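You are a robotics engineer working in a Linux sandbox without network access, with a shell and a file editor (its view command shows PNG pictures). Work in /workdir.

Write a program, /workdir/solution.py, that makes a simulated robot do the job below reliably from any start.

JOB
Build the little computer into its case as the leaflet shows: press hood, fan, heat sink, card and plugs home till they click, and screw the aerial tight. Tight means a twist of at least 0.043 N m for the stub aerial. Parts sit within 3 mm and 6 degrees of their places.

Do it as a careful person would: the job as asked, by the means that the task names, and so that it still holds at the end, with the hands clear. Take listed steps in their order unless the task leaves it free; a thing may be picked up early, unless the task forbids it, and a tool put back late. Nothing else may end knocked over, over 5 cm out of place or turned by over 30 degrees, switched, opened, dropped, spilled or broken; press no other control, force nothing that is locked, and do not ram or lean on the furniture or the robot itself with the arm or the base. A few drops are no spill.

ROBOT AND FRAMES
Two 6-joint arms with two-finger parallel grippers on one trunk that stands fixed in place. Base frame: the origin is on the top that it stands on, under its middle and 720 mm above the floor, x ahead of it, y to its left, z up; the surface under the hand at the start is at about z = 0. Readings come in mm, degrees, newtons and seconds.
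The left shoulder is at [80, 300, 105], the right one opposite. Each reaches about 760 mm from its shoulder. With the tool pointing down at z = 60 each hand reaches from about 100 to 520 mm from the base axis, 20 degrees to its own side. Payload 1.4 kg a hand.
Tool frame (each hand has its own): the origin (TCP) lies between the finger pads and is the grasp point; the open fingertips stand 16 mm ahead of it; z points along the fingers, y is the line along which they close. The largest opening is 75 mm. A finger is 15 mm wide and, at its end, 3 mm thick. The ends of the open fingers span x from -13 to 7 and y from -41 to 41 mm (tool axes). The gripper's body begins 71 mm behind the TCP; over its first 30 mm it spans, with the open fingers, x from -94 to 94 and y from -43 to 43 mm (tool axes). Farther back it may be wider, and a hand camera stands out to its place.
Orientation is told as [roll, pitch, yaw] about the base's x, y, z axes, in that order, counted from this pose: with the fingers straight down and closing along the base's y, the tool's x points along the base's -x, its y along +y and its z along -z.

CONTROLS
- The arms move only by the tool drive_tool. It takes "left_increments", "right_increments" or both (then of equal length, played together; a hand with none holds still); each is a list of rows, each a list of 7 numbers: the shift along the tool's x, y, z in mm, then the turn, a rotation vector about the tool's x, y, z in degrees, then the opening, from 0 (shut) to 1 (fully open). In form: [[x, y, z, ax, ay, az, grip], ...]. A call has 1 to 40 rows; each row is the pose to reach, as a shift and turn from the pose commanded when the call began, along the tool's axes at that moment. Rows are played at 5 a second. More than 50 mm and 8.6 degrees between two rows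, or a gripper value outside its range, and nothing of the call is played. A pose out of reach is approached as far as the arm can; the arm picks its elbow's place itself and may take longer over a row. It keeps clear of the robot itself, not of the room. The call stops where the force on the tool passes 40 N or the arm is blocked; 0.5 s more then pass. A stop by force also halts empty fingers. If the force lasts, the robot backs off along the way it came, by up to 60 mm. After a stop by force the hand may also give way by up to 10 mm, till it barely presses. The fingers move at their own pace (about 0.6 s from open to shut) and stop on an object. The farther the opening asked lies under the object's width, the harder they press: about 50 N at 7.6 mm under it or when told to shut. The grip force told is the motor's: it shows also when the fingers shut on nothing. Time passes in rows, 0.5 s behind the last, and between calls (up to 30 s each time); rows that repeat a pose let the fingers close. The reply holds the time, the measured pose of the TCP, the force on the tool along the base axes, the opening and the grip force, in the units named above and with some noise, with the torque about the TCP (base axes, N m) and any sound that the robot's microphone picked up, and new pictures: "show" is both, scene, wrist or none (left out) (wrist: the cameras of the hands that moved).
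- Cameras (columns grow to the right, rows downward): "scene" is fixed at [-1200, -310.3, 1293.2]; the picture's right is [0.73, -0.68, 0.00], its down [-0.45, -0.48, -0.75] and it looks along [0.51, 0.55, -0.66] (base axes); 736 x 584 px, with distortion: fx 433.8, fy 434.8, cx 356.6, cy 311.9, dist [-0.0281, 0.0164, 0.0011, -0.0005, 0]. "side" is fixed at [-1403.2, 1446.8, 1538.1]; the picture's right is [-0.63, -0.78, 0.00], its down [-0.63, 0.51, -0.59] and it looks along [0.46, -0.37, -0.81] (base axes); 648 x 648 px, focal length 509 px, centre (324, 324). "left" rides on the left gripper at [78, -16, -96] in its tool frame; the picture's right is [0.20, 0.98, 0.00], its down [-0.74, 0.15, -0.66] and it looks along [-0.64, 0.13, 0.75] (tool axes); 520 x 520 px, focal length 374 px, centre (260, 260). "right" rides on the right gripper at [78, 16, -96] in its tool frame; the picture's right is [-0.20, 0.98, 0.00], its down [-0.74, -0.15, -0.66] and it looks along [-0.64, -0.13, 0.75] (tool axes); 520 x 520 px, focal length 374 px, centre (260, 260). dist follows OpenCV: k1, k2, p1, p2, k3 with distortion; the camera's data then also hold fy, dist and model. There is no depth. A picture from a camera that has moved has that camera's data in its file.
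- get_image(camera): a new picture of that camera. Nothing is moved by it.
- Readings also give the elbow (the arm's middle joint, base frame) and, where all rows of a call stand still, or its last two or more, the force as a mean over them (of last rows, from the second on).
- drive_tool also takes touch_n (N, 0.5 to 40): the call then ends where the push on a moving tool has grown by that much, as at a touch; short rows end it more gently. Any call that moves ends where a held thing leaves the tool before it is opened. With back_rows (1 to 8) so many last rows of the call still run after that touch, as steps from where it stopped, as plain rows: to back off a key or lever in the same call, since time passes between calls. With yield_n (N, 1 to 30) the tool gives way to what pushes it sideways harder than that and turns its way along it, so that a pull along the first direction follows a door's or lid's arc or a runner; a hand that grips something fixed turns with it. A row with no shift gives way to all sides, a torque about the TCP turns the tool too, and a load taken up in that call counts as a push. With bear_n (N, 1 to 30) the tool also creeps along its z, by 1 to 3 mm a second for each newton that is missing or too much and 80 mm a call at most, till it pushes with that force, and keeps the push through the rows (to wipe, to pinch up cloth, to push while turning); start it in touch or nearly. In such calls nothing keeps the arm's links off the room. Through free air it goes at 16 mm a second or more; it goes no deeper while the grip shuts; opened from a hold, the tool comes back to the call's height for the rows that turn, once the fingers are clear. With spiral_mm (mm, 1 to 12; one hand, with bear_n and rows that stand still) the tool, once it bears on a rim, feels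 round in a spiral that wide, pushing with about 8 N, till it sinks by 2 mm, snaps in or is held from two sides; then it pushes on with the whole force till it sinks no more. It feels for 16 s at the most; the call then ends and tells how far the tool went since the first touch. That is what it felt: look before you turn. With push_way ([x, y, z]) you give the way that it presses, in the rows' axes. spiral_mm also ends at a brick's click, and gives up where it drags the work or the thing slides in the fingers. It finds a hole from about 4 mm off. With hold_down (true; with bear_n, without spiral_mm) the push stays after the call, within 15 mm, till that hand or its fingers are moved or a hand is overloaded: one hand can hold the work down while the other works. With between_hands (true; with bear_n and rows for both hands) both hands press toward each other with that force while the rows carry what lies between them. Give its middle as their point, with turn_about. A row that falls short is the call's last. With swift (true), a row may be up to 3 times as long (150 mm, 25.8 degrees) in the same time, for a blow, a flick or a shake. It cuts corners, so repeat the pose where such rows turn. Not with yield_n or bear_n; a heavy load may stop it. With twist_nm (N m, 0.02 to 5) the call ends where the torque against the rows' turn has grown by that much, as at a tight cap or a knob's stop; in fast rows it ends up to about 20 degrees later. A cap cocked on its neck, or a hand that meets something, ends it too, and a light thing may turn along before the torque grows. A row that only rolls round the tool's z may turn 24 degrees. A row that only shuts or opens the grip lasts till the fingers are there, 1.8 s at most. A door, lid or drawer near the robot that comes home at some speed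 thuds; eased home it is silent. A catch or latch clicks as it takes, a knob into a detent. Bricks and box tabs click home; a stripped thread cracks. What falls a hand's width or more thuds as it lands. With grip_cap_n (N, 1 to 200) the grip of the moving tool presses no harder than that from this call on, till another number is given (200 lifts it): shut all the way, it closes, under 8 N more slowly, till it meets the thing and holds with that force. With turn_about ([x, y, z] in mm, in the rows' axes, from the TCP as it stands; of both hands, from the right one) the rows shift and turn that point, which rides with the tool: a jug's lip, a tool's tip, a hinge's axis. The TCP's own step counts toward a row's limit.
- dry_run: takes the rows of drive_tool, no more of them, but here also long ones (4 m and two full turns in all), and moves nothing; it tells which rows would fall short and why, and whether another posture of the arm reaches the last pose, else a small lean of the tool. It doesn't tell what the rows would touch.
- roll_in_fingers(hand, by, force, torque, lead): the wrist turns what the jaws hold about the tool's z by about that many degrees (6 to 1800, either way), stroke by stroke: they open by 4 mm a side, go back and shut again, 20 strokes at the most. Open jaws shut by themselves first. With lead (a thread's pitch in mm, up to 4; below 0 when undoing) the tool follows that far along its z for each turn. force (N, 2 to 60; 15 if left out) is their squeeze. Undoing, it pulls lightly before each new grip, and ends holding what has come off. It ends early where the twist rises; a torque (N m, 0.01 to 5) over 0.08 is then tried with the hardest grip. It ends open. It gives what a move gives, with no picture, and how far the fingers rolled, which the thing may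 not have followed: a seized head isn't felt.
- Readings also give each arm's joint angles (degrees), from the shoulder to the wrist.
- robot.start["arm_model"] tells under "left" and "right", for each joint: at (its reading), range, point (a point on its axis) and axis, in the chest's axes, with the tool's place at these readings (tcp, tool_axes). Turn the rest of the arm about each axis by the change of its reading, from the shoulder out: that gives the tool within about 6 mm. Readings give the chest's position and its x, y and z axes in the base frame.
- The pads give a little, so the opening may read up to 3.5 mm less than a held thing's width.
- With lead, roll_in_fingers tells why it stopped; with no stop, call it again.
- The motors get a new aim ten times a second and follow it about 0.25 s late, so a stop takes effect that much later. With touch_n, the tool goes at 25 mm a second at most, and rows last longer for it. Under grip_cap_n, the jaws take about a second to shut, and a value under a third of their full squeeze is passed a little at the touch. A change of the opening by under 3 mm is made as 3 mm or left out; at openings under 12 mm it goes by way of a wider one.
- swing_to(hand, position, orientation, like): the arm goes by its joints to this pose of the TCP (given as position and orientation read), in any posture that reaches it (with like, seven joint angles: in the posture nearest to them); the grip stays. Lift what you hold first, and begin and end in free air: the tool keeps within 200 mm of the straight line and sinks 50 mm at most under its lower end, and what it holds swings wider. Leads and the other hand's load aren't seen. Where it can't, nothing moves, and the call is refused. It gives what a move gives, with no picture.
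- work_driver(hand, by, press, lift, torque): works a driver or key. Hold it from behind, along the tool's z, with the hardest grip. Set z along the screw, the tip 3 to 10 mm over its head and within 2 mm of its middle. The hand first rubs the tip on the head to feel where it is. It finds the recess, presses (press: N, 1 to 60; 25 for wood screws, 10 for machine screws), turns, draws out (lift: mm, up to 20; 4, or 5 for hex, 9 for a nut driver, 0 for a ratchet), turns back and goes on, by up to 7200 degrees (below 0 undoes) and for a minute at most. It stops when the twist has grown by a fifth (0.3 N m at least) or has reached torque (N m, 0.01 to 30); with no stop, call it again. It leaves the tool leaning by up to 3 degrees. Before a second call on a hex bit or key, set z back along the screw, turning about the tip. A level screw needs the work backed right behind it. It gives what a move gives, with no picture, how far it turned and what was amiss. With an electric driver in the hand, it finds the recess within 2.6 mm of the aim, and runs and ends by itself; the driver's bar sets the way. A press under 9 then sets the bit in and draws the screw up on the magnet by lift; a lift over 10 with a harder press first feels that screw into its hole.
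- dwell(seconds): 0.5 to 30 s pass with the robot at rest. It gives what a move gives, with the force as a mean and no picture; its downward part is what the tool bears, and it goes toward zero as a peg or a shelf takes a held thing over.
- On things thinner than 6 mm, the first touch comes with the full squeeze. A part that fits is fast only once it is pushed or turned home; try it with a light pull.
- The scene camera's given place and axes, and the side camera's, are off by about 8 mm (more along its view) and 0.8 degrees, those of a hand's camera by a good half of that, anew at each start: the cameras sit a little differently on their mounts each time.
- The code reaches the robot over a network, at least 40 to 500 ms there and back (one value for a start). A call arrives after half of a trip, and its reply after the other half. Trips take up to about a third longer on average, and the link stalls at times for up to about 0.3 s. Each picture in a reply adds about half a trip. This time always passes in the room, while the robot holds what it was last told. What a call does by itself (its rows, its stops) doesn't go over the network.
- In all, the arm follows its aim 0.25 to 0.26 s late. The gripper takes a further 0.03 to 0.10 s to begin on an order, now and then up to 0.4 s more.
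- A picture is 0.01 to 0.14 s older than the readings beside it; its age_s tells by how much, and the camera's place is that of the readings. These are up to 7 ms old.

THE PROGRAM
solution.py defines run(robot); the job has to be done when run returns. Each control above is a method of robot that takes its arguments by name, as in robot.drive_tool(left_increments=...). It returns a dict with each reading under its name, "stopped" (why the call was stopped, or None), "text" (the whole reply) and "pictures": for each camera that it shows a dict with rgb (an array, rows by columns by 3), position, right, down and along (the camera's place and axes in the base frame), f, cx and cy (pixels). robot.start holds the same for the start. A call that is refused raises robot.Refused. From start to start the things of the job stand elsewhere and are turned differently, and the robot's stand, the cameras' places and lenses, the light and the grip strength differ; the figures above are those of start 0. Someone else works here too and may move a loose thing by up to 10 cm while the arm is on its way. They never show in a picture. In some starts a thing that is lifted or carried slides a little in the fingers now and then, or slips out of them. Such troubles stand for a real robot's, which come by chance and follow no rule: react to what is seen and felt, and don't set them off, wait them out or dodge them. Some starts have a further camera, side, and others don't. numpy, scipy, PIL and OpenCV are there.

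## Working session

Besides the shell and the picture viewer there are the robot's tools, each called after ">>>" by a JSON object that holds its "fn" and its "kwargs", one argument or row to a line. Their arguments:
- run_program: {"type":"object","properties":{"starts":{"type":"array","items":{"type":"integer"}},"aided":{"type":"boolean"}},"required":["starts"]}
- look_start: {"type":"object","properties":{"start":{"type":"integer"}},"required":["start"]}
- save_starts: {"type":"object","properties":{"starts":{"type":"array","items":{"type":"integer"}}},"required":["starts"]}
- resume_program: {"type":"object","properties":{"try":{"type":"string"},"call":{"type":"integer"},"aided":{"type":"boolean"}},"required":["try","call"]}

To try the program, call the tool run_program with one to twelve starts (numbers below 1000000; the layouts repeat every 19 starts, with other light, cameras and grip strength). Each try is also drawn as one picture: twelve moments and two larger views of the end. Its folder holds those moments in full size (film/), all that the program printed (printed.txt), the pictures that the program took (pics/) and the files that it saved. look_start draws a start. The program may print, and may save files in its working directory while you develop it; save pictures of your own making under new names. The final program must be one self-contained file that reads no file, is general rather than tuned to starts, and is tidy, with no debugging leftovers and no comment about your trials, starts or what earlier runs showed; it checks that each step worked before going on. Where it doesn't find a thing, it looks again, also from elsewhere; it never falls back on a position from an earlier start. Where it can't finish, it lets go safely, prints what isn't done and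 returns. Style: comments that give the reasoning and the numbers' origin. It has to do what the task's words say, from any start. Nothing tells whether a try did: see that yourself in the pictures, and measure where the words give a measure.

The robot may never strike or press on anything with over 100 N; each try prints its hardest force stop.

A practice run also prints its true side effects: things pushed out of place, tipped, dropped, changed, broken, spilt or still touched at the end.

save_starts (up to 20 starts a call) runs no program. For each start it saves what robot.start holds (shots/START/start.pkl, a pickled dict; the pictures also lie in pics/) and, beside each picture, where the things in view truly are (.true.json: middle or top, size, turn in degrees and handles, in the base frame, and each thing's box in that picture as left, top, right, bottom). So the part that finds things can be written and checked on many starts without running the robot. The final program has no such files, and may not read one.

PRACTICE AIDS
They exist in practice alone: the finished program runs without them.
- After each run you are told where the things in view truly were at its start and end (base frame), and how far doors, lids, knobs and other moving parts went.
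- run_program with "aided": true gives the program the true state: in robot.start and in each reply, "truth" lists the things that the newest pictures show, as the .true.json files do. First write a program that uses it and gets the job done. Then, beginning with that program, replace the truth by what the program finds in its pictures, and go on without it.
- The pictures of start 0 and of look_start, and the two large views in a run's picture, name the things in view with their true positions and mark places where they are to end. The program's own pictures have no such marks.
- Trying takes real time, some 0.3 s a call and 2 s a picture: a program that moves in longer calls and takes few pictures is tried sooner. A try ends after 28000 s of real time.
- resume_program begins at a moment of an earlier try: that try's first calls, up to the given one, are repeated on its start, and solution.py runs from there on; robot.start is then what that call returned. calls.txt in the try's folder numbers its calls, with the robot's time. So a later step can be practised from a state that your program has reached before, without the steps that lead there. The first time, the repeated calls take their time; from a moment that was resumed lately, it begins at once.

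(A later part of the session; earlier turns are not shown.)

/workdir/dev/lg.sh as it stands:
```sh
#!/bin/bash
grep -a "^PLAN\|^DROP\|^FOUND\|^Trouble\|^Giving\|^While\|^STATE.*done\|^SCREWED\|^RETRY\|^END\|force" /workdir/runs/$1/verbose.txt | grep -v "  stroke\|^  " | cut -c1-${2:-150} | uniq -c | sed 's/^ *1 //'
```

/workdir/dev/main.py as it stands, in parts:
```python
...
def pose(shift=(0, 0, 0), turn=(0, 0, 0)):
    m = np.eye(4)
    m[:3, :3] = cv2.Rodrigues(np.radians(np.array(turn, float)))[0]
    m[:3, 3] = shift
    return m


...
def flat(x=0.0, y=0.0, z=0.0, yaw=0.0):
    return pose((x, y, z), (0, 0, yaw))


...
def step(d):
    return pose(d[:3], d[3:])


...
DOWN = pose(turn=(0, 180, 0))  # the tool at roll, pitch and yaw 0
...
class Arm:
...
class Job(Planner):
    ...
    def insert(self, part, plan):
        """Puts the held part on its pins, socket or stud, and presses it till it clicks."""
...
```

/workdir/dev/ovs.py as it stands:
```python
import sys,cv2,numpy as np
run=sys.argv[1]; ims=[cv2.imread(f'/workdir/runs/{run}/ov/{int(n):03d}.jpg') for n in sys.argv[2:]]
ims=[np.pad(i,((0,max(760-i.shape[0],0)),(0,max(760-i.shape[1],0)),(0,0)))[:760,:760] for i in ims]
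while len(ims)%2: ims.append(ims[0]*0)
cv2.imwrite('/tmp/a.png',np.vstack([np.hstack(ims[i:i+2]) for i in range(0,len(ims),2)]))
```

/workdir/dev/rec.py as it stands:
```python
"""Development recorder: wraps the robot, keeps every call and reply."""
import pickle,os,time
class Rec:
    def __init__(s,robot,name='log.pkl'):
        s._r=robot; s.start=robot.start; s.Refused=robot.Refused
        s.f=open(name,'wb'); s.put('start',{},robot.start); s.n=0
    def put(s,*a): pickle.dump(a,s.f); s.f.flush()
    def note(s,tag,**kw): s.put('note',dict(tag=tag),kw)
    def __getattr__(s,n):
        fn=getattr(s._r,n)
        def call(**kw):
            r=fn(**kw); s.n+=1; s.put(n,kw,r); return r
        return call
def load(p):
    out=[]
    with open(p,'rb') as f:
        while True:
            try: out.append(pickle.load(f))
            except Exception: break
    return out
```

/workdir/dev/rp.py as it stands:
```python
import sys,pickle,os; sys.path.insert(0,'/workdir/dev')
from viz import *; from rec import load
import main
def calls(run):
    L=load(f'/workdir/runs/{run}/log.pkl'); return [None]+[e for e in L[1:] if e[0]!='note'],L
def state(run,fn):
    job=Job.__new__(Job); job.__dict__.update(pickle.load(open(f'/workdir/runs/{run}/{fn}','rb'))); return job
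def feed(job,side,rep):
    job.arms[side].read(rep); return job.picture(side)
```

```bash
cd /workdir; dev/lg.sh 034_start249 | sed -n '/DROP rece/,$p' | head -40; echo; sed -n '/DROP rece/,$p' runs/034_start249/verbose.txt | grep -av "^   sight" | cut -c1-200 | head -70
```

```text
DROP receiver [299. -26. 153.]
Trouble with the receiver: dropped on purpose.
FOUND receiver [335. -84.  -2.] 80 -10.1 ([341.0, -75.0, 4.0], 90)
PLAN receiver right 18 63 table -39.6
Trouble with the receiver: the fingers do not get round the receiver.
PLAN receiver right 18 63 table -44.9
Trouble with the receiver: the fingers do not get round the receiver.
PLAN receiver right 18 63 table -51.9
Trouble with the receiver: the fingers do not get round the receiver.
PLAN receiver right 18 63 table -59.1
Trouble with the receiver: the fingers do not get round the receiver.
PLAN receiver right 18 63 table -66.1
Trouble with the receiver: the fingers do not get round the receiver.
PLAN receiver right 18 63 table -73.1
Trouble with the receiver: the fingers do not get round the receiver.
PLAN receiver right 18 63 table -80.1
Trouble with the receiver: the fingers do not get round the receiver.
PLAN receiver right 18 63 table -87.1
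Trouble with the receiver: the fingers do not get round the receiver.
PLAN receiver right 18 63 table -94.1
Trouble with the receiver: the fingers do not get round the receiver.
PLAN receiver right 18 63 table -101.1
Trouble with the receiver: the fingers do not get round the receiver.
PLAN receiver right 18 63 table -108.1
Trouble with the receiver: the fingers do not get round the receiver.
Giving up: the receiver has failed twelve times
PLAN stick left 18 10 board -4.0
DROP stick [266. -18. 141.]
Trouble with the stick: dropped on purpose.
Trouble with the stick: the right arm was stopped: stopped in row 20 (right hand): the force on the tool passed its limit at 40 N (the readings are fr
FOUND stick [289. -48.   7.] 92 -0.7 ([295.0, -42.0, 9.0], 90)
PLAN stick right 18 77 table -21.4 tilt 92
Trouble with the stick: the fingers do not get round the stick.
Trouble with the stick: no hand can bring the stick to its place.
FOUND stick [289. -47.   8.] 93 -0.3 ([295.0, -42.0, 9.0], 90)
Trouble with the stick: no hand can bring the stick to its place.
FOUND stick [288. -47.   9.] 93 -0.1 ([295.0, -42.0, 9.0], 90)
Trouble with the stick: no hand can bring the stick to its place.
FOUND stick [289. -47.   8.] 92 -0.2 ([295.0, -42.0, 9.0], 90)
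PLAN stick right 18 77 table -26.9 tilt 92

DROP receiver [299. -26. 153.]
Trouble with the receiver: dropped on purpose.
STATE 982 dropped t 1161.5 cpu 271.6
  spot 986 [(np.float64(2.7), 0.66, [336.0, -86.0, -2.0], 81), (np.float64(2.7), 0.65, [336.0, -86.0, -2.0], 83)]
  spot 992 [(np.float64(3.6), 0.71, [334.0, -79.0, 3.0], 90), (np.float64(3.6), 0.7, [332.0, -82.0, 5.0], 91)]
  spot 995 [(np.float64(3.8), 0.73, [334.0, -84.0, -3.0], 84), (np.float64(3.7), 0.76, [335.0, -84.0, -4.0], 81)]
  examined [9.9 9.2 8. ] [(array([336., -86.,  -2.]), 81), (array([334., -79.,   3.]), 90), (array([334., -84.,  -3.]), 84)]
  spot 998 [(0.0, 0.0, [328.0, -65.0, 169.0], 125)]
  spot 1004 [(np.float64(0.6), 0.5, [422.0, 194.0, 20.0], 102), (np.float64(0.6), 0.49, [412.0, 193.0, 23.0], 103)]
   WIDE receiver
   see 1010 receiver 0.65 px 284 innov [  8.52 -17.68  -2.75  -3.57  -7.12 -10.17] own [  8.67 -12.36  -1.89  -3.61  -7.08  -9.89] 0.11s 
   WIDE receiver
   see 1013 receiver 0.75 px 267 innov [-10.91  -2.65   0.77   1.84   4.47   8.69] own [-8.74 -0.13  0.8   1.73  4.5   8.68] 0.08s 
FOUND receiver [335. -84.  -2.] 80 -10.1 ([341.0, -75.0, 4.0], 90)
SWAY 0.7
PLAN receiver right 18 63 table -39.6
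   WIDE receiver
   see 1091 receiver 0.77 px 306 innov [ 8.82 -5.8  -2.63 -0.93 -4.14 -7.3 ] own [ 8.71 -3.76 -2.06 -0.93 -4.11 -7.1 ] 0.08s 
  hover [ -3.81 -12.16 -90.2   -7.36  -8.37  -6.26] [ 0.   -0.64  0.18 -0.39 -0.27  0.05]
   see 1094 receiver 0.69 px 437 innov [-2.93  4.12  0.69  1.44  1.    0.86] own [-2.23  1.82  1.7   1.1   0.67  0.92] 0.09s 
  hover [ 0.85  4.54 -1.09  0.66 -1.6   0.7 ] [ 0.17 -0.31 -0.53  0.46  0.24  0.08]
   see 1097 receiver 0.70 px 442 innov [ 0.5   1.81 -0.02  0.59  0.12  0.65] own [0.16 0.61 0.1  0.46 0.01 0.58] 0.09s 
  hover [-0.31 -0.42  0.75  0.38 -0.63  0.48] [-0.1  -0.15  0.32 -0.35 -0.09  0.16]
   see 1099 receiver 0.60 px 462 innov [0.93 0.2  0.73 0.35 0.09 1.01] own [ 0.46  0.07  0.4   0.28 -0.02  0.9 ] 0.10s 
  down [  0.81  -1.87 -10.97   1.38  -0.71   0.56] [-0.46 -0.51 -1.79  2.03  0.48  0.03] [8.1, -0.4, 10.4]
   see 1101 receiver 0.75 px 417 innov [-2.64  2.52 -0.07  0.33 -0.24 -0.14] own [-0.65  0.64 -0.05  0.24 -0.12  0.14] 0.09s 
  hover [  0.27   2.1  -12.64   1.46  -1.91   0.11] [-0.04 -0.38 -0.76  0.38  0.17 -0.06]
   see 1104 receiver 0.72 px 437 innov [ 1.8   0.54 -0.71  0.23 -0.12  0.08] own [ 0.83  0.12 -0.27  0.14 -0.07  0.05] 0.09s 
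  hover [-1.16  0.02 -0.33  0.2  -0.17  0.23] [ 0.17  0.28 -0.58  0.26 -0.    0.38]
   see 1106 receiver 0.63 px 457 innov [ 1.31 -0.78  0.32  0.14 -0.1  -0.47] own [ 0.6  -0.08  0.11  0.09 -0.05 -0.46] 0.09s 
  down [  0.82  -2.95 -11.9   -0.14  -0.57  -0.08] [-0.66 -0.98 -1.52  1.86  0.19 -0.38] [8.8, -0.1, 10.1]
Trouble with the receiver: the fingers do not get round the receiver.
SWAY 0.7
PLAN receiver right 18 63 table -44.9
   see 1181 receiver 0.74 px 326 innov [-0.4   0.35 -1.08  0.42 -0.05 -1.27] own [-0.05  0.1  -0.2   0.19 -0.02 -1.04] 0.08s 
  hover [  4.27  -0.55 -80.52  -4.67  -9.96  -0.02] [ 0.18 -0.96  1.87 -0.17  0.05 -0.17]
   see 1184 receiver 0.75 px 435 innov [-0.95  1.46  0.16  0.15  0.25 -0.05] own [-0.46  0.22  0.06  0.08  0.06 -0.04] 0.04s 
  hover [-2.91  2.26 -4.7  -0.28 -0.75 -0.24] [-0.17  0.2  -1.58  0.64  0.02 -0.18]
   see 1187 receiver 0.70 px 440 innov [ 0.08  0.98 -0.57  0.19  0.17  0.23] own [ 0.02  0.15 -0.17  0.1   0.01  0.18] 0.09s 
  hover [ 0.21  0.58  1.18 -0.04 -0.11  0.31] [ 0.06 -0.16  0.51 -0.38 -0.22  0.26]
   see 1189 receiver 0.63 px 459 innov [0.62 0.28 0.88 0.05 0.39 0.39] own [0.21 0.05 0.25 0.05 0.04 0.25] 0.09s 
  down [ 1.4  -0.44 -9.68  0.41 -0.37  0.47] [-0.36 -0.6  -1.46  1.65  0.08 -0.01] [9.0, -0.1, 7.3]
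   see 1191 receiver 0.73 px 417 innov [-2.93  1.91  0.28  0.03 -0.1  -0.34] own [-0.5   0.26  0.08  0.05 -0.04 -0.01] 0.09s 
  hover [ 1.78  2.8  -9.82  0.32 -1.23 -0.06] [ 0.07 -0.41  0.08 -0.24  0.14 -0.03]
   see 1194 receiver 0.70 px 438 innov [ 2.42  0.73 -0.57  0.11 -0.15  0.34] own [ 0.7   0.1  -0.09  0.03 -0.04  0.23] 0.11s 
  hover [-0.81 -2.45 -0.47  0.36  0.1   0.46] [-0.12  0.24 -0.36  0.35 -0.02  0.16]
   [1196 drive_tool t=1300.5] None ['the right forearm leant on something, up to 5 N']
   see 1196 receiver 0.60 px 460 innov [ 0.84  0.66  0.09  0.07 -0.01  0.35] own [ 0.22  0.08 -0.    0.05 -0.01  0.21] 0.09s 
  down [  0.7   -3.58 -11.22   0.65  -0.8    0.44] [-0.72 -1.   -0.93  1.39  0.46 -0.16] [8.6, -0.8, 6.6]
Trouble with the receiver: the fingers do not get round the receiver.
SWAY 0.7
PLAN receiver right 18 63 table -51.9
   see 1271 receiver 0.75 px 326 innov [-0.25  0.16 -1.53  0.37 -0.13 -0.64] own [-0.04  0.01 -0.17  0.08 -0.02 -0.43] 0.08s 
  hover [ -0.63   4.29 -82.49  -4.59 -11.22   0.05] [ 0.42 -0.18  0.06 -0.43 -0.05  0.26]
   see 1274 receiver 0.70 px 424 innov [-0.67  0.24  0.37  0.01 -0.26 -0.05] own [-0.26 -0.01  0.12  0.01 -0.01 -0.01] 0.10s 
  hover [ 1.8  -0.6  -4.16 -0.17 -0.21  0.06] [-0.39 -0.65  0.15  0.3  -0.01 -0.12]
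   see 1277 receiver 0.72 px 440 innov [-0.7   0.54 -0.36  0.18  0.23  0.06] own [-0.18  0.08 -0.08  0.07  0.03  0.05] 0.10s 
  hover [1.68 1.02 3.67 0.49 0.53 0.08] [0.43 0.3  0.27 0.1  0.2  0.16]
   see 1280 receiver 0.69 px 435 innov [0.4  0.37 0.02 0.07 0.17 0.15] own [0.06 0.03 0.02 0.02 0.02 0.08] 0.09s 
  hover [ 0.43 -2.12 -0.49 -0.    0.13  0.35] [-0.29 -0.09  0.22  0.09 -0.07 -0.08]
   see 1282 receiver 0.64 px 459 innov [0.98 0.07 0.65 0.04 0.04 0.31] own [ 0.23  0.03  0.13  0.04 -0.01  0.15] 0.11s 
  down [ 1.36 -1.99 -9.7   0.35 -0.34  0.34] [-0.53 -0.77 -1.23  1.56  0.08 -0.2 ] [9.0, 0.2, 7.2]
   see 1284 receiver 0.77 px 421 innov [-2.99  1.44  0.15  0.04 -0.15 -0.33] own [-0.39  0.16  0.06  0.03 -0.04 -0.  ] 0.04s 
  hover [-0.25  1.23 -9.29  0.31 -1.04 -0.04] [ 0.06 -0.03 -0.58 -0.04  0.14  0.04]
   see 1287 receiver 0.76 px 431 innov [ 1.69  0.41 -1.02  0.14 -0.02  0.23] own [ 0.32  0.05 -0.22  0.04 -0.01  0.11] 0.04s 
  hover [-0.56  0.78 -3.44  0.08 -0.6   0.05] [ 0.1  -0.38 -0.32  0.13 -0.06  0.24]
   see 1289 receiver 0.62 px 457 innov [ 0.86 -0.04  0.58  0.01  0.15  0.26] own [ 0.22  0.01  0.11  0.02 -0.    0.12] 0.10s 
  down [ 1.99 -1.3  -9.29  0.59 -0.13  0.12] [-0.31 -0.37 -1.44  1.82  0.23 -0.3 ] [8.3, -0.3, 7.7]
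Trouble with the receiver: the fingers do not get round the receiver.
SWAY 0.7
```

```bash
cd /workdir; dev/lg.sh 034_start254 | sed -n '/DROP rece/,$p' | head -40; echo; sed -n '/DROP rece/,$p' runs/034_start254/verbose.txt | grep -av "^   sight" | cut -c1-200 | head -70
```

```text
DROP receiver [316. -98. 140.]
Trouble with the receiver: dropped on purpose.
FOUND receiver [396. -80.  15.] 108 2.8 ([400.0, -77.0, 13.0], 108)
PLAN receiver right 18 105 table -22.6 tilt 60
FOUND receiver [238. -88.   5.] 87 0.3 ([242.0, -84.0, 4.0], 90)
PLAN receiver right 18 63 table -17.6
Trouble with the receiver: the fingers do not get round the receiver.
PLAN receiver right 18 63 table -23.8
Trouble with the receiver: the fingers do not get round the receiver.
PLAN receiver right 18 63 table -30.1
Trouble with the receiver: the fingers do not get round the receiver.
PLAN receiver right 18 63 table -37.0
Trouble with the receiver: the fingers do not get round the receiver.
PLAN receiver right 18 63 table -43.7
Trouble with the receiver: the fingers do not get round the receiver.
PLAN receiver right 18 63 table -50.7
Trouble with the receiver: the fingers do not get round the receiver.
PLAN receiver right 18 63 table -57.7
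Trouble with the receiver: the fingers do not get round the receiver.
PLAN receiver right 18 63 table -64.8
Trouble with the receiver: the fingers do not get round the receiver.
PLAN receiver right 18 63 table -71.8
Trouble with the receiver: the fingers do not get round the receiver.
PLAN receiver right 18 63 table -78.8
Trouble with the receiver: the fingers do not get round the receiver.
PLAN receiver right 18 63 table -85.8
Trouble with the receiver: the fingers do not get round the receiver.
Giving up: the receiver has failed twelve times
PLAN stick left 8.5 0 board -3.4
DROP stick [322. -29. 161.]
Trouble with the stick: dropped on purpose.
FOUND stick [318.  11.  -2.] 96 -11.4 ([323.0, 18.0, 4.0], 90)
Trouble with the stick: no hand can bring the stick to its place.
FOUND stick [320.  15.   4.] 88 -0.6 ([323.0, 18.0, 4.0], 90)
Trouble with the stick: no hand can bring the stick to its place.
FOUND stick [321.  15.   4.] 89 -0.5 ([323.0, 18.0, 4.0], 90)
Trouble with the stick: no hand can bring the stick to its place.
FOUND stick [321.  15.   4.] 89 -0.7 ([323.0, 18.0, 4.0], 90)
Trouble with the stick: no hand can bring the stick to its place.
FOUND stick [321.  15.   4.] 88 -0.4 ([323.0, 18.0, 4.0], 90)

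DROP receiver [316. -98. 140.]
Trouble with the receiver: dropped on purpose.
STATE 1098 dropped t 1435.1 cpu 473.2
  spot 1101 [(np.float64(4.2), 0.77, [395.0, -78.0, 14.0], 109), (np.float64(4.2), 0.77, [394.0, -78.0, 15.0], 109)]
  spot 1104 [(np.float64(4.6), 0.75, [396.0, -81.0, 15.0], 110), (np.float64(4.6), 0.75, [396.0, -81.0, 15.0], 110)]
  spot 1107 [(np.float64(4.3), 0.73, [396.0, -81.0, 15.0], 109), (np.float64(4.3), 0.73, [396.0, -81.0, 16.0], 109)]
  examined [13.1 13.1 13.1] [(array([395., -78.,  14.]), 109), (array([396., -81.,  15.]), 110), (array([396., -81.,  15.]), 109)]
   see 1110 receiver 0.69 px 315 innov [ 0.05  0.46 -3.04 -0.81 -0.06  4.24] own [ 0.2  -0.19 -2.82 -0.8  -0.07  4.19] 0.12s 
   see 1113 receiver 0.68 px 282 innov [-0.16  2.55  1.99  0.1  -0.14 -2.76] own [-0.37  1.77  0.97  0.17  0.04 -2.77] 0.08s 
FOUND receiver [396. -80.  15.] 108 2.8 ([400.0, -77.0, 13.0], 108)
SWAY 0.7
PLAN receiver right 18 105 table -22.6 tilt 60
   see 1200 receiver 0.64 px 276 innov [-0.67  0.52 -1.23  0.14 -0.07 -0.56] own [-0.3   0.31 -0.53  0.05 -0.02 -0.48] 0.07s 
  hover [  1.59   0.05 -55.64   7.49   1.76   0.52] [ 0.47  0.65 -1.37  0.72 -0.58  0.15]
   WIDE receiver
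   see 1203 receiver 0.78 px 353 innov [ 0.29 -2.65  0.73 -3.92 -0.66 -1.78] own [ 0.25 -1.94  0.92 -3.87 -0.65 -1.76] 0.08s 
  hover [ 3.96  0.03 -2.39  0.98 -3.7  -0.26] [-0.14 -0.08 -0.51  0.25  0.39 -0.37]
   see 1206 receiver 0.75 px 363 innov [ 0.25 -0.88 -0.68 -0.14 -0.05 -0.88] own [ 0.05 -0.22 -0.16 -0.09 -0.03 -0.83] 0.04s 
  hover [-0.17 -0.14 -0.7   0.39 -0.15  0.66] [ 0.12 -0.15  0.11 -0.32  0.02  0.51]
   see 1208 receiver 0.75 px 415 innov [-0.02 -0.33  0.26 -0.16  0.2  -0.11] own [ 0.06 -0.17  0.04 -0.1   0.08 -0.09] 0.04s 
  down [-0.71  2.05 -0.52 -0.25 -0.12 -0.01] [-0.06 -0.21  0.26  0.22 -0.06 -0.05] [-0.3, 0.3, 2.5]
   see 1209 receiver 0.63 px 284 innov [ 0.31 -0.51 -0.53  0.52 -2.06  0.85] own [ 0.09  0.17 -0.13  0.41 -1.75  0.75] 0.09s 
   see 1211 receiver 0.58 px 302 innov [ 0.02 -1.39 -0.58 -0.11  0.02  0.08] own [0. 0. 0. 0. 0. 0.] 0.07s 
  lifted 17.0 [ 0.89 -0.23  0.28  0.37 -1.75  0.7 ] [-0.07 -0.19 -0.17  0.21 -0.02 -0.07]
STATE 1211 rece_picked t 1511.3 cpu 497.2
   see 1214 receiver 0.63 px 301 innov [-0.31 -0.07 -0.14  0.34  0.23  0.08] own [0. 0. 0. 0. 0. 0.] 0.07s 
   see 1217 receiver 0.64 px 299 innov [-0.44  0.15 -0.03  0.24  0.36  0.24] own [0. 0. 0. 0. 0. 0.] 0.07s 
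  set down 2 [-0.7  0.3  0.8 -0.1 -0.  -0.1] 10.3
  relaxed [-0.1, -0.1, -1.2]
  spot 1230 [(np.float64(4.1), 0.76, [241.0, -86.0, -1.0], 82), (np.float64(3.9), 0.67, [238.0, -88.0, 6.0], 94)]
  spot 1233 [(np.float64(4.5), 0.73, [238.0, -87.0, 5.0], 86), (np.float64(4.4), 0.73, [238.0, -87.0, 5.0], 87)]
  spot 1236 [(np.float64(4.5), 0.74, [241.0, -89.0, 2.0], 88), (np.float64(4.5), 0.74, [240.0, -88.0, 4.0], 89)]
  examined [12.3 11.8 12.9] [(array([241., -86.,  -1.]), 82), (array([238., -87.,   5.]), 86), (array([241., -89.,   2.]), 88)]
   see 1239 receiver 0.74 px 294 innov [ 1.28 -0.15 -3.39 -1.19 -1.1   0.31] own [ 1.25 -0.23 -3.23 -1.19 -1.09  0.3 ] 0.12s 
   see 1242 receiver 0.75 px 293 innov [-1.21 -1.7   2.69  0.68  0.85 -2.18] own [-0.62  0.28  0.95  0.62  0.6  -1.92] 0.07s 
FOUND receiver [238. -88.   5.] 87 0.3 ([242.0, -84.0, 4.0], 90)
SWAY 0.7
PLAN receiver right 18 63 table -17.6
   see 1311 receiver 0.82 px 321 innov [ 0.62 -0.98 -2.48  0.17  0.37 -0.33] own [ 0.63  0.03 -0.57  0.01  0.16 -0.34] 0.04s 
  hover [ -2.96  -5.39 -73.67  -3.83  -3.86  -0.91] [ 0.02 -0.35  1.29 -0.65 -0.05 -0.72]
   see 1314 receiver 0.73 px 418 innov [-0.97 -2.01  0.26  0.2   0.62  0.6 ] own [-0.2  -0.42  0.08  0.13  0.17  0.62] 0.08s 
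  hover [ 1.46  5.52 -2.81  0.23 -0.14  0.33] [ 0.45  0.33 -1.21  0.51 -0.21  0.36]
   see 1317 receiver 0.75 px 430 innov [-0.28 -1.26 -0.02  0.01  0.27  1.5 ] own [-0.01 -0.28 -0.03 -0.01  0.03  1.36] 0.08s 
  hover [ 0.79 -0.89  0.53  1.38  0.12  0.78] [-0.04 -0.13  0.4  -0.06  0.08 -0.03]
   see 1319 receiver 0.72 px 458 innov [ 0.46 -1.23  0.26  0.24 -0.04  0.89] own [ 0.16 -0.25  0.03  0.13 -0.02  0.74] 0.08s 
  down [ 1.87 -2.02 -4.12  1.44  0.27  0.48] [-0.13  0.03 -0.86  1.6   0.3  -0.08] [5.4, 0.1, 5.1]
   see 1321 receiver 0.73 px 457 innov [ 0.31 -1.    0.28  0.16  0.02  0.76] own [ 0.06 -0.18  0.05  0.07 -0.01  0.62] 0.08s 
  down [ 1.79 -1.95 -4.53  1.35  0.43  1.08] [-0.35 -0.17 -0.92  1.8   0.3   0.05] [6.4, -0.7, 6.3]
   see 1323 receiver 0.78 px 420 innov [-1.52  0.33  1.24 -0.2  -0.01  0.37] own [-0.37  0.09  0.06 -0.   -0.04  0.41] 0.04s 
  hover [ 0.49 -0.97 -5.35  1.57  0.84  1.38] [-0.31  0.42  0.1  -0.29 -0.02 -0.18]
   see 1326 receiver 0.75 px 432 innov [ 0.58 -0.4  -1.69  0.18  0.1   0.68] own [ 0.18 -0.11 -0.36  0.03  0.02  0.56] 0.08s 
  hover [ 0.14  0.32  0.63  0.57 -0.31  0.36] [ 0.36 -0.19  0.34 -0.3  -0.02  0.42]
   see 1328 receiver 0.73 px 458 innov [ 0.52 -0.55 -0.03  0.11  0.04  0.56] own [ 0.15 -0.08 -0.03  0.04 -0.01  0.42] 0.09s 
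  down [ 0.05 -0.77 -6.33  0.72  0.07  0.43] [-0.35 -0.1  -1.24  1.69  0.24 -0.22] [4.7, -0.9, 6.6]
   see 1330 receiver 0.74 px 457 innov [ 0.14 -0.54  0.32 -0.01 -0.04  0.45] own [ 0.   -0.07  0.05 -0.01 -0.01  0.32] 0.09s 
  down [-0.23 -0.9  -6.76  0.2   0.5   1.  ] [-0.52 -0.1  -1.09  1.68 -0.18 -0.02] [6.3, 1.3, 6.3]
Trouble with the receiver: the fingers do not get round the receiver.
SWAY 0.7
PLAN receiver right 18 63 table -23.8
   see 1405 receiver 0.84 px 312 innov [-0.54  0.08 -0.53  0.03 -0.09 -0.11] own [-0.07 -0.   -0.07 -0.02 -0.01 -0.  ] 0.04s 
  hover [  2.26   0.55 -70.33  -0.49  -1.77  -1.11] [ 1.26 -0.08  0.78 -0.86 -0.13  0.68]
   see 1408 receiver 0.75 px 423 innov [-0.05 -0.29 -0.29 -0.07  0.03  0.59] own [ 0.   -0.03 -0.06 -0.03  0.01  0.42] 0.08s 
  hover [-0.19 -1.87 -2.58  0.3   0.21  0.22] [-0.47 -0.21 -0.09  0.55 -0.07 -0.52]
   see 1410 receiver 0.68 px 452 innov [ 0.71 -1.15  0.6   0.06 -0.15  0.41] own [ 0.12 -0.12  0.07  0.03 -0.03  0.26] 0.09s 
  down [ 2.24 -3.02 -4.58  0.92  0.21  0.41] [-0.28 -0.4  -0.49  1.44  0.39 -0.15] [2.9, -2.6, 6.2]
   see 1412 receiver 0.68 px 453 innov [-0.21 -0.9   0.22  0.11 -0.05  0.23] own [-0.06 -0.06  0.01  0.03 -0.01  0.18] 0.09s 
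  down [ 2.27 -2.97 -4.81  1.09  0.28  0.5 ] [-0.07 -0.26 -0.66  1.85  0.58 -0.09] [0.9, -1.0, 5.5]
   see 1414 receiver 0.76 px 420 innov [-1.13  0.34  1.04 -0.26 -0.16  0.26] own [-0.2   0.04  0.03 -0.03 -0.03  0.24] 0.04s 
  hover [ 0.14 -2.57 -5.59  1.18  0.48  0.71] [-0.35  0.4   0.03 -0.35  0.12 -0.18]
   see 1417 receiver 0.76 px 429 innov [ 0.42  0.22 -1.61  0.16  0.05  0.47] own [ 0.1   0.01 -0.19  0.02  0.02  0.32] 0.04s 
```

```bash
cd /workdir/dev; cat > _t.py <<'E'
from rp import *
from hooks import truth_of
import glob
for run,ids in (('034_start249',(1097,1099,1196)),('034_start254',(1317,1319,1328))):
    C,L=calls(run)
    for i in ids:
        r=C[i][2]
        print(run,i,r['right_position'],r['right_orientation'],r['right_joint angles'],r['right_elbow'],r['right_opening'],r['right_ft_force'],r['right_wrist_torque'])
    for t in r['truth']: print('   ',t['name'],t['centre'],t.get('yaw'),t['tilt'])
E
python _t.py; python ovs.py 034_start249 1097 1099; cp /tmp/a.png /tmp/b.png; python ovs.py 034_start254 1317 1319; python - <<'E'
import cv2,numpy as np,sys
sys.path.insert(0,'/workdir/dev')
from rp import *
ims=[]
for run,i in (('034_start249',1099),('034_start254',1319)):
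    C,L=calls(run); ims.append(C[i][2]['pictures']['right']['rgb'][...,::-1])
cv2.imwrite('/tmp/a.png',np.hstack(ims))
E
```

```text
034_start249 1097 [364.3, -73.5, 28.6] [16.2, 16.4, 6.0] [25.6, 44.4, 0.0, 71.1, 74.5, 69.3, 20.1] [245.0, -212.0, 294.0] 31.8 [0.7, -0.4, 1.7] [0.05, 0.09, 0.02]
034_start249 1099 [360.7, -72.1, 19.7] [16.2, 16.4, 6.4] [26.0, 44.4, 0.0, 73.2, 72.4, 69.2, 20.1] [243.9, -209.9, 294.2] 31.4 [8.1, -0.4, 10.4] [-0.36, -0.05, 0.14]
034_start249 1196 [360.9, -73.7, 21.1] [16.3, 17.4, 6.4] [25.7, 45.2, 0.0, 71.9, 73.9, 68.9, 19.8] [246.9, -210.1, 290.9] 31.8 [8.6, -0.8, 6.6] [-0.1, 0.03, 0.07]
    case base [305.0, 17.0, 12.0] -1.0 0
    computer board [305.0, 17.0, 25.0] -1.0 0
    heat sink [286.0, 9.0, 27.0] -92.0 0
    servo card [291.0, 36.0, 31.0] 178.0 0
    case hood [305.0, 17.0, 32.0] -1.0 0
    cooling fan [287.0, 9.0, 56.0] -1.0 0
    stub aerial [331.0, 34.0, 71.0] 36.0 0
    trackball receiver [341.0, -75.0, 4.0] 94.0 90
    memory stick [211.0, -86.0, 41.0] -85.0 0
    plug holder [233.0, -112.0, 11.0] -85.0 0
    small dish [232.0, 395.0, 11.0] -90.0 0
    wrist rest [307.0, 480.0, 12.0] 0.0 0
    trackball ball [347.0, -312.0, 25.0] -2.0 0
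    small dish [347.0, -312.0, 11.0] -104.0 0
    leaflet [589.0, 7.0, 118.0] -96.0 0
    key switch [287.0, 585.0, 11.0] -90.0 0
034_start254 1317 [263.0, -91.2, 32.9] [3.2, 25.7, -12.8] [29.5, 28.9, 0.0, 98.8, 69.8, 70.5, 40.0] [188.2, -226.8, 336.0] 31.5 [1.4, -0.1, 1.7] [0.06, 0.04, 0.03]
034_start254 1319 [257.1, -89.8, 21.2] [4.2, 25.9, -12.1] [29.9, 28.9, 0.0, 101.8, 66.3, 69.8, 40.0] [188.2, -226.0, 336.0] 31.6 [5.4, 0.1, 5.1] [-0.25, -0.04, 0.07]
034_start254 1328 [259.7, -89.6, 22.0] [7.2, 25.6, -11.0] [29.0, 27.9, 0.0, 103.0, 64.5, 68.2, 38.6] [186.0, -229.9, 337.9] 31.6 [4.7, -0.9, 6.6] [-0.19, -0.04, 0.13]
    case base [276.0, 92.0, 12.0] -173.0 0
    computer board [276.0, 93.0, 25.0] -173.0 0
    heat sink [293.0, 103.0, 27.0] 97.0 0
    servo card [293.0, 75.0, 31.0] -173.0 0
    case hood [276.0, 92.0, 32.0] -173.0 0
    cooling fan [293.0, 102.0, 56.0] 8.0 0
    stub aerial [239.0, 64.0, 72.0] -113.0 20
    trackball receiver [242.0, -84.0, 4.0] 74.0 90
    memory stick [339.0, -41.0, 41.0] -109.0 0
    plug holder [348.0, -74.0, 11.0] -109.0 0
    trackball ball [245.0, -212.0, 25.0] 8.0 0
    small dish [245.0, -212.0, 11.0] -94.0 0
    small dish [232.0, 395.0, 11.0] -90.0 0
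    wrist rest [307.0, 480.0, 12.0] 0.0 0
    key cap [347.0, 570.0, 8.0] -90.0 0
    switch board [222.0, 595.0, 7.0] -90.0 0
```

View /tmp/a.png

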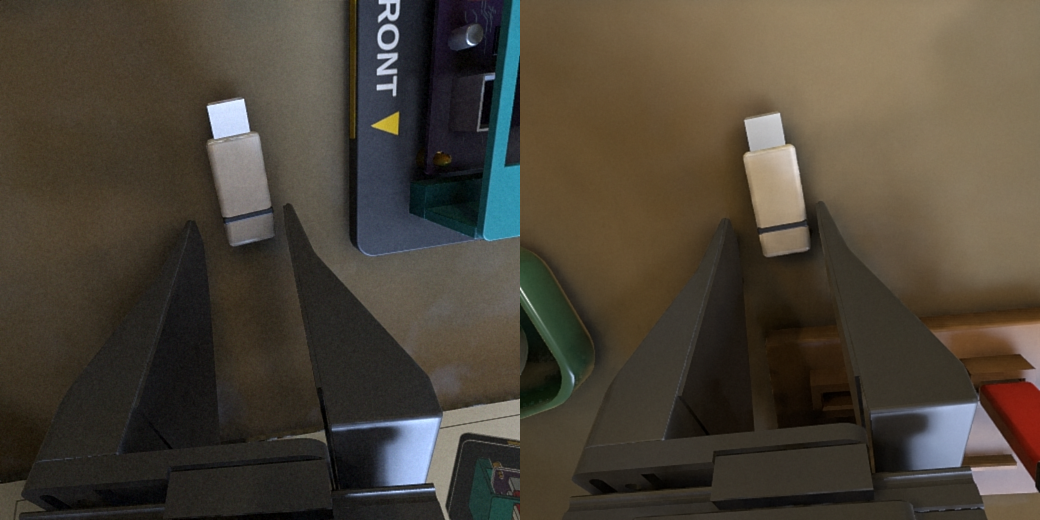

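```bash
cd /workdir; for s in 248 249 250 251 253 254; do echo == $s; grep -a "force on the tool\|leant\|thud\|blocked" runs/034_start$s/verbose.txt | grep -av "^Trouble" | cut -c1-330 | awk '!/thud/ || /leant|force/' | head -12; done
```

```text
== 248
   [2050 drive_tool t=2170.7] stopped in row 5 (right hand): the force on the tool passed its limit at 40 N (the readings are from after the stop); the commanded pose is now the measured one ['heard: snap', 'stopped in row 5 (right hand): the force on the tool passed its limit at 40 N (the readings are from after the stop); the 
== 249
   [1196 drive_tool t=1300.5] None ['the right forearm leant on something, up to 5 N']
   [1372 drive_tool t=1378.1] None ['the right forearm leant on something, up to 5 N']
   [1379 drive_tool t=1384.2] None ['the right forearm leant on something, up to 4 N']
   [1472 drive_tool t=1427.3] None ['the right forearm leant on something, up to 5 N']
   [1562 drive_tool t=1469.4] None ['the right forearm leant on something, up to 6 N']
   [1645 drive_tool t=1505.0] None ['the right forearm leant on something, up to 6 N']
   [1735 drive_tool t=1545.2] None ['the right forearm leant on something, up to 5 N']
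   [1835 drive_tool t=1593.2] None ['the right forearm leant on something, up to 6 N']
   [1918 drive_tool t=1628.1] None ['the right forearm leant on something, up to 6 N']
   [1926 drive_tool t=1634.1] None ['the right forearm leant on something, up to 4 N']
   [1931 drive_tool t=1638.2] None ['the right forearm leant on something, up to 5 N']
   [2014 drive_tool t=1672.7] None ['the right forearm leant on something, up to 7 N']
== 250
== 251
   [2083 drive_tool t=2767.0] stopped in row 5 (left hand): the force on the tool passed its limit at 40 N (the readings are from after the stop); the commanded pose is now the measured one ['stopped in row 5 (left hand): the force on the tool passed its limit at 40 N (the readings are from after the stop); the commanded pose is
== 253
== 254
```

```bash
cd /workdir; grep -a -B14 "force on the tool passed" runs/034_start249/verbose.txt | grep -av "^   sight" | cut -c1-260 | tail -22; echo; grep -a -B14 "\[2083 drive" runs/034_start251/verbose.txt | grep -av "^   sight" | cut -c1-200;  echo; grep -a -B14 "\[2050 drive" runs/034_start248/verbose.txt | grep -av "^   sight" | cut -c1-200; grep -al "leant" runs/0[23]*/verbose.txt | xargs grep -ac leant
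```

```text
   see 2044 holder 0.48 px 1500 innov [-0.19  1.06 -0.19 -0.09  0.13  0.18] own [-0.    0.02  0.   -0.01  0.01  0.  ] 0.16s 
   see 2044 stick 0.77 px 363 innov [-0.15 -0.3   0.58  0.14 -0.02  0.1 ] own [-0.06  0.01  0.08  0.08  0.    0.1 ] 0.01s 
  down [ 0.44  0.25 -0.03  0.14  0.39 -0.31] [-0.16 -0.01  0.24 -0.1  -0.34  0.05] [1.4, -2.9, 1.5]
   see 2045 stick 0.71 px 298 innov [ 0.01 -0.14  0.48  0.19 -0.29  0.19] own [-0.1   0.21  0.09  0.24 -0.17  0.26] 0.08s 
   see 2047 stick 0.72 px 331 innov [ 0.18 -0.36  0.64  0.15 -0.2  -0.05] own [0. 0. 0. 0. 0. 0.] 0.07s 
  lifted 17.0 [-0.03  0.95  0.37  0.62  0.03 -0.03] [-0.07  0.03  0.63 -0.42  0.01 -0.12]
STATE 2047 stic_picked t 1701.3 cpu 385.3
DROP stick [266. -18. 141.]
Trouble with the stick: dropped on purpose.
STATE 2053 dropped t 1709.1 cpu 385.4
  spot 2059 [(np.float64(2.3), 0.56, [290.0, -47.0, 5.0], 75), (np.float64(2.2), 0.54, [289.0, -46.0, 7.0], 75)]
  spot 2062 [(np.float64(0.9), 0.52, [298.0, -51.0, -0.0], 86), (np.float64(0.9), 0.51, [297.0, -46.0, 8.0], 87)]
  spot 2065 [(0.0, 0.0, [250.0, 137.0, 170.0], 123)]
  spot 2068 [(0.0, 0.0, [185.0, 128.0, 180.0], 138)]
   [2074 drive_tool t=1732.6] stopped in row 20 (right hand): the force on the tool passed its limit at 40 N (the readings are from after the stop); the commanded pose is now the measured one ['stopped in row 20 (right hand): the force on the tool passed its l
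Trouble with the stick: the right arm was stopped: stopped in row 20 (right hand): the force on the tool passed its limit at 40 N (the readings are from after the stop); the commanded pose is now the measured one.

   see 2068 stick 0.71 px 219 innov [ 2.02 -0.37  6.12  0.54  0.72 -0.3 ] own [ 0.92 -0.61  4.59  0.42  0.79 -0.27] 0.09s 
  hover [ 3.52 -0.88  5.71  0.97  0.   -0.55] [ 0.02  0.49  0.14  0.17 -0.1   0.25]
   see 2071 stick 0.71 px 221 innov [ 0.09 -0.53  2.27  0.1   0.08  0.09] own [ 0.05 -0.29  1.12  0.04  0.08  0.02] 0.09s 
  hover [-0.2   0.55  0.15  0.28  0.12  0.17] [-0.2   0.04 -0.24  0.65 -0.3  -0.42]
   WIDE stick
   see 2073 stick 0.88 px 172 innov [-3.24  6.74 -5.88  6.21  2.58  1.02] own [-2.66  6.72 -5.38  6.16  2.48  0.97] 0.09s 
  down [ 5.61  0.79 -9.31  3.36 -1.94  4.21] [-0.21 -1.19  0.31  1.57  0.4   0.3 ] [-5.0, 9.4, 6.6]
   see 2075 stick 0.63 px 207 innov [-2.02  1.86  0.04 -0.01 -0.02 -0.37] own [-0.12  0.77 -1.49 -0.14 -0.18 -0.24] 0.09s 
  hover [ -1.5    4.2  -17.95   2.86  -3.24   4.9 ] [ 0.13 -0.57 -0.09 -0.75  0.19 -0.18]
   WIDE stick
   see 2078 stick 0.70 px 209 innov [ 4.22 -6.98  6.39 -6.08 -2.69 -0.43] own [ 2.98 -6.85  5.55 -6.02 -2.51 -0.38] 0.09s 
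  hover [-0.67 -1.06  6.3  -4.25  3.09 -4.48] [-0.    0.11  0.19  0.05  0.1  -0.06]
   see 2081 stick 0.72 px 222 innov [ 0.44 -0.59  2.18 -0.02 -0.   -0.15] own [ 0.21 -0.39  1.04  0.    0.04 -0.15] 0.09s 
  hover [-0.37  0.16  1.32  0.04 -0.01 -0.15] [ 0.11  0.01  0.08 -0.12  0.07  0.14]
   [2083 drive_tool t=2767.0] stopped in row 5 (left hand): the force on the tool passed its limit at 40 N (the readings are from after the stop); the commanded pose is now the measured one ['stopped 

   see 2040 hood 0.61 px 1911 innov [ 0.45  0.03  0.34  0.19  0.11 -0.15] own [ 0.  0.  0.  0.  0. -0.] 0.22s 
   see 2040 base 0.67 px 765 innov [-0.12  0.08  0.05  0.22 -0.24 -0.07] own [-0.02 -0.02  0.    0.01 -0.01 -0.01] 0.13s 
   see 2040 board 0.29 px 407 innov [-0.05  0.36  0.26  0.07 -0.1  -0.04] own [0. 0. 0. 0. 0. 0.] 0.03s HIDDEN
   see 2040 stick 0.66 px 235 innov [ 0.62 -0.28 -0.69 -0.07  0.26 -0.09] own [0. 0. 0. 0. 0. 0.] 0.05s 
  offset stick [ 2.02 -1.25 15.63 -0.58 -0.93 -0.06] [True, True, None] True [-0.08 -0.2   0.17 -0.22  0.09  0.01] [1.6, 0.4, 3.0] 2160.3
  miss [-0.04 -0.7   0.15 -0.12 -0.17 -0.07]
   see 2042 hood 0.62 px 1909 innov [ 0.26 -0.21  0.19  0.12  0.04 -0.05] own [ 0.  0.  0.  0.  0. -0.] 0.22s 
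   see 2042 base 0.64 px 874 innov [-0.51  0.36 -0.28 -0.22  0.13  0.37] own [-0.03  0.16 -0.   -0.01  0.01  0.17] 0.14s 
   see 2042 board 0.33 px 396 innov [-0.02  0.16  0.31  0.08 -0.15 -0.03] own [0. 0. 0. 0. 0. 0.] 0.02s HIDDEN
   see 2042 stick 0.66 px 221 innov [-0.13 -0.32 -0.27 -0.58  0.44 -0.27] own [0. 0. 0. 0. 0. 0.] 0.04s 
  offset stick [ 1.2  -0.77 10.   -0.07  0.12 -0.18] [True, True, None] True [-0.08 -0.2   0.17 -0.22  0.09  0.01] [-2.2, -3.2, 6.0] 2162.7
  DIPPED stick [-1.29  0.  ] [ 1.2 -0.8 10.  -0.1  0.1 -0.2]
  press 20 [0.0, -0.1, 20.9] [-0.1  0.7  0.4  0.6 -0.   0. ]
  press 27 [-1.2, -0.4, 26.6] [ 0.   0.7  0.6  0.7 -0.1 -0. ]
   [2050 drive_tool t=2170.7] stopped in row 5 (right hand): the force on the tool passed its limit at 40 N (the readings are from after the stop); the commanded pose is now the measured one ['heard: 
13
```

```bash
cd /workdir/dev; cat > _t.py <<'E'
from rp import *
for run,ids,s in (('034_start249',(2065,2068,2071,2074),'right'),('034_start251',(2081,2083),'left')):
    C,L=calls(run)
    for i in ids:
        r=C[i][2]
        if 'right_position' in r: print(run,i,r['left_position'],r['right_position'],r[s+'_orientation'],r[s+'_joint angles'],r[s+'_elbow'],r[s+'_opening'],r[s+'_ft_force'])
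    print(r['text'][-900:])
    kw=C[i][1]; rows=np.array(kw[s+'_increments']); print(len(rows)); 
    a=Arm.__new__(Arm); p=[j for j in range(i-1,0,-1) if C[j][0]!='dry_run' and s+'_position' in C[j][2]][0]; r0=C[p][2]
    roll,pitch,yaw=r0[s+'_orientation']; T=pose(r0[s+'_position'])@flat(yaw=yaw)@pose(turn=(0,pitch,0))@pose(turn=(roll,0,0))@DOWN
    for k,row in enumerate(rows): M=T@step(row[:6]); print(k+1,M[:3,3].round(),M[:3,2].round(2),M[:3,0].round(2))
    for t in r['truth']: print('   ',t['name'],t['centre'],t.get('yaw'),t['tilt'])
E
python _t.py
```

```text
034_start249 2065 [324.9, 102.3, 116.6] [256.3, -349.0, 170.0] [0.6, -6.4, -15.5] [-14.7, -10.4, 0.0, 102.9, 81.2, 89.5, 0.8] [32.8, -292.9, 365.1] 31.8 [-1.3, -0.2, -1.4]
034_start249 2068 [237.4, 90.4, 108.8] [256.4, -349.2, 170.4] [0.6, -6.4, -15.5] [-14.7, -10.4, 0.0, 102.9, 81.2, 89.5, 0.8] [32.8, -292.9, 365.1] 31.8 [-1.9, 0.6, -1.4]
034_start249 2071 [265.5, 354.3, 164.0] [256.5, -349.2, 170.5] [0.6, -6.4, -15.4] [-14.6, -10.4, 0.0, 102.9, 81.2, 89.5, 0.8] [32.8, -292.9, 365.1] 31.8 [-0.3, -0.1, -1.0]
034_start249 2074 [265.4, 354.0, 163.7] [125.1, -124.6, 142.0] [5.5, -42.5, 62.1] [66.7, -50.7, 0.0, 136.9, 51.0, 87.6, 3.3] [-13.2, -468.9, 272.0] 75.1 [-0.1, 1.9, -2.6]
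.7]
left_orientation: [-0.6, -6.9, 14.7]
left_ft_force: [-0.5, 0.5, 0.2]
left_wrist_torque: [0.02, -0.01, 0.0]
left_opening: 74.7
left_finger_force: 0.1
left_joint angles: [-15.1, -9.0, 0.0, 103.3, 78.8, 89.4, -0.5]
left_elbow: [39.0, 294.0, 365.9]
right_position: [125.1, -124.6, 142.0]
right_orientation: [5.5, -42.5, 62.1]
right_ft_force: [-0.1, 1.9, -2.6]
right_wrist_torque: [0.0, 0.05, -0.05]
right_opening: 75.1
right_finger_force: 0.0
right_joint angles: [66.7, -50.7, 0.0, 136.9, 51.0, 87.6, 3.3]
right_elbow: [-13.2, -468.9, 272.0]
right joints allow a turn about the tool's z of: [120.0, 0.0]
chest position: [0.0, 0.1, 104.9]
chest axes: [[1.0, 0.0, 0.0], [0.0, 1.0, 0.0], [0.0, 0.0, 1.0]]
stops so far: 1, the hardest at 40 N
stopped in row 20 (right hand): the force on the tool passed its limit at 40 N (the readings are from after the stop); the commanded pose is now the measured one
22
1 [ 255. -349.  193.] [ 0.21 -0.05 -0.98] [-0.94  0.26 -0.22]
2 [ 255. -349.  217.] [ 0.32 -0.08 -0.94] [-0.91  0.25 -0.33]
3 [ 255. -349.  217.] [ 0.32 -0.08 -0.94] [-0.91  0.25 -0.33]
4 [ 253. -323.  218.] [ 0.36 -0.03 -0.93] [-0.92  0.14 -0.36]
5 [ 246. -298.  219.] [ 0.38  0.02 -0.92] [-0.92  0.02 -0.38]
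6 [ 237. -275.  220.] [ 0.4   0.08 -0.91] [-0.91 -0.09 -0.41]
7 [ 226. -255.  220.] [ 0.42  0.15 -0.9 ] [-0.88 -0.19 -0.44]
8 [ 212. -236.  219.] [ 0.42  0.21 -0.88] [-0.83 -0.29 -0.46]
9 [ 197. -220.  218.] [ 0.41  0.28 -0.87] [-0.78 -0.39 -0.49]
10 [ 180. -206.  217.] [ 0.39  0.35 -0.85] [-0.71 -0.47 -0.52]
11 [ 162. -196.  215.] [ 0.35  0.42 -0.84] [-0.64 -0.55 -0.54]
12 [ 143. -188.  213.] [ 0.31  0.48 -0.82] [-0.56 -0.61 -0.57]
13 [ 125. -182.  211.] [ 0.25  0.54 -0.8 ] [-0.47 -0.66 -0.59]
14 [ 106. -179.  209.] [ 0.19  0.59 -0.78] [-0.37 -0.69 -0.62]
15 [ 106. -179.  209.] [ 0.19  0.59 -0.78] [-0.37 -0.69 -0.62]
16 [ 114. -156.  185.] [ 0.22  0.6  -0.77] [-0.37 -0.68 -0.64]
17 [ 123. -134.  162.] [ 0.24  0.63 -0.74] [-0.36 -0.65 -0.67]
18 [ 131. -111.  139.] [ 0.26  0.68 -0.69] [-0.34 -0.61 -0.72]
19 [140. -88. 115.] [ 0.27  0.71 -0.65] [-0.33 -0.57 -0.75]
20 [147. -64.  92.] [ 0.27  0.71 -0.65] [-0.33 -0.57 -0.75]
21 [147. -64.  92.] [ 0.27  0.71 -0.65] [-0.33 -0.57 -0.75]
22 [147. -64.  92.] [ 0.27  0.71 -0.65] [-0.33 -0.57 -0.75]
    case base [305.0, 17.0, 12.0] -1.0 0
    computer board [305.0, 17.0, 25.0] -1.0 0
    heat sink [286.0, 9.0, 27.0] -92.0 0
    servo card [291.0, 36.0, 31.0] 178.0 0
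    case hood [305.0, 17.0, 32.0] -1.0 0
    cooling fan [287.0, 9.0, 56.0] -1.0 0
    stub aerial [331.0, 34.0, 71.0] 36.0 0
    trackball receiver [351.0, -84.0, 4.0] 122.0 90
    memory stick [295.0, -42.0, 9.0] 90.0 90
    plug holder [233.0, -112.0, 11.0] -85.0 0
    small dish [232.0, 395.0, 11.0] -90.0 0
    wrist rest [307.0, 480.0, 12.0] 0.0 0
    key cap [347.0, 570.0, 8.0] -90.0 0
    key switch [287.0, 585.0, 11.0] -90.0 0
    switch board [222.0, 595.0, 7.0] -90.0 0
    trackball ball [347.0, -312.0, 25.0] -2.0 0
034_start251 2081 [248.5, 36.4, 28.3] [262.6, -353.4, 164.0] [1.5, -45.3, -84.2] [45.3, -6.8, 0.0, 142.4, 5.4, 64.8, -29.2] [51.9, 307.9, 367.1] 22.6 [0.6, 0.8, 3.0]
034_start251 2083 [250.5, 21.5, 9.6] [262.6, -353.4, 164.0] [1.2, -44.5, -83.6] [47.6, -0.9, 0.0, 141.9, 0.0, 66.6, -27.2] [70.9, 288.3, 369.1] 22.6 [0.7, -1.9, -2.3]

left_orientation: [1.2, -44.5, -83.6]
left_ft_force: [0.7, -1.9, -2.3]
left_wrist_torque: [-0.05, -0.05, 0.02]
left_opening: 22.6
left_finger_force: 0.0
left_joint angles: [47.6, -0.9, 0.0, 141.9, 0.0, 66.6, -27.2]
left_elbow: [70.9, 288.3, 369.1]
right_position: [262.6, -353.4, 164.0]
right_orientation: [0.1, -6.8, -15.5]
right_ft_force: [-0.2, 0.6, -1.0]
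right_wrist_torque: [-0.01, -0.01, 0.02]
right_opening: 74.2
right_finger_force: 0.0
right_joint angles: [-15.0, -9.6, 0.0, 103.7, 79.1, 89.9, 0.6]
right_elbow: [37.0, -294.0, 365.1]
left joints allow a turn about the tool's z of: [90.0, -150.0]
chest position: [0.1, 0.1, 105.0]
chest axes: [[1.0, 0.0, 0.0], [0.0, 1.0, 0.0], [0.0, 0.0, 1.0]]
stops so far: 1, the hardest at 40 N
stopped in row 5 (left hand): the force on the tool passed its limit at 40 N (the readings are from after the stop); the commanded pose is now the measured one
6
1 [257.  24.  32.] [ 0.12 -0.72 -0.69] [-0.06  0.69 -0.73]
2 [258.  18.  27.] [ 0.12 -0.72 -0.69] [-0.06  0.69 -0.73]
3 [258.  12.  22.] [ 0.12 -0.72 -0.69] [-0.05  0.69 -0.73]
4 [259.   7.  17.] [ 0.12 -0.72 -0.69] [-0.05  0.69 -0.73]
5 [259.   7.  17.] [ 0.12 -0.72 -0.69] [-0.05  0.69 -0.73]
6 [259.   7.  17.] [ 0.12 -0.72 -0.69] [-0.05  0.69 -0.73]
    case base [152.0, -57.0, 12.0] 107.0 0
    computer board [152.0, -56.0, 25.0] 107.0 0
    heat sink [165.0, -71.0, 27.0] 107.0 0
    servo card [381.0, -2.0, 3.0] 79.0 97
    case hood [152.0, -57.0, 32.0] 107.0 0
    cooling fan [165.0, -72.0, 56.0] 17.0 180
    stub aerial [127.0, -37.0, 71.0] 138.0 0
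    trackball receiver [145.0, -35.0, 45.0] 107.0 0
    memory stick [249.0, -18.0, 9.0] -94.0 90
    trackball ball [337.0, -336.0, 25.0] -6.0 0
    plug holder [310.0, -136.0, 11.0] -96.0 0
    small dish [337.0, -336.0, 11.0] -108.0 0
    small dish [232.0, 295.0, 11.0] -90.0 0
    leaflet [548.0, -141.0, 118.0] -79.0 0
    wrist rest [307.0, 380.0, 12.0] 0.0 0
```

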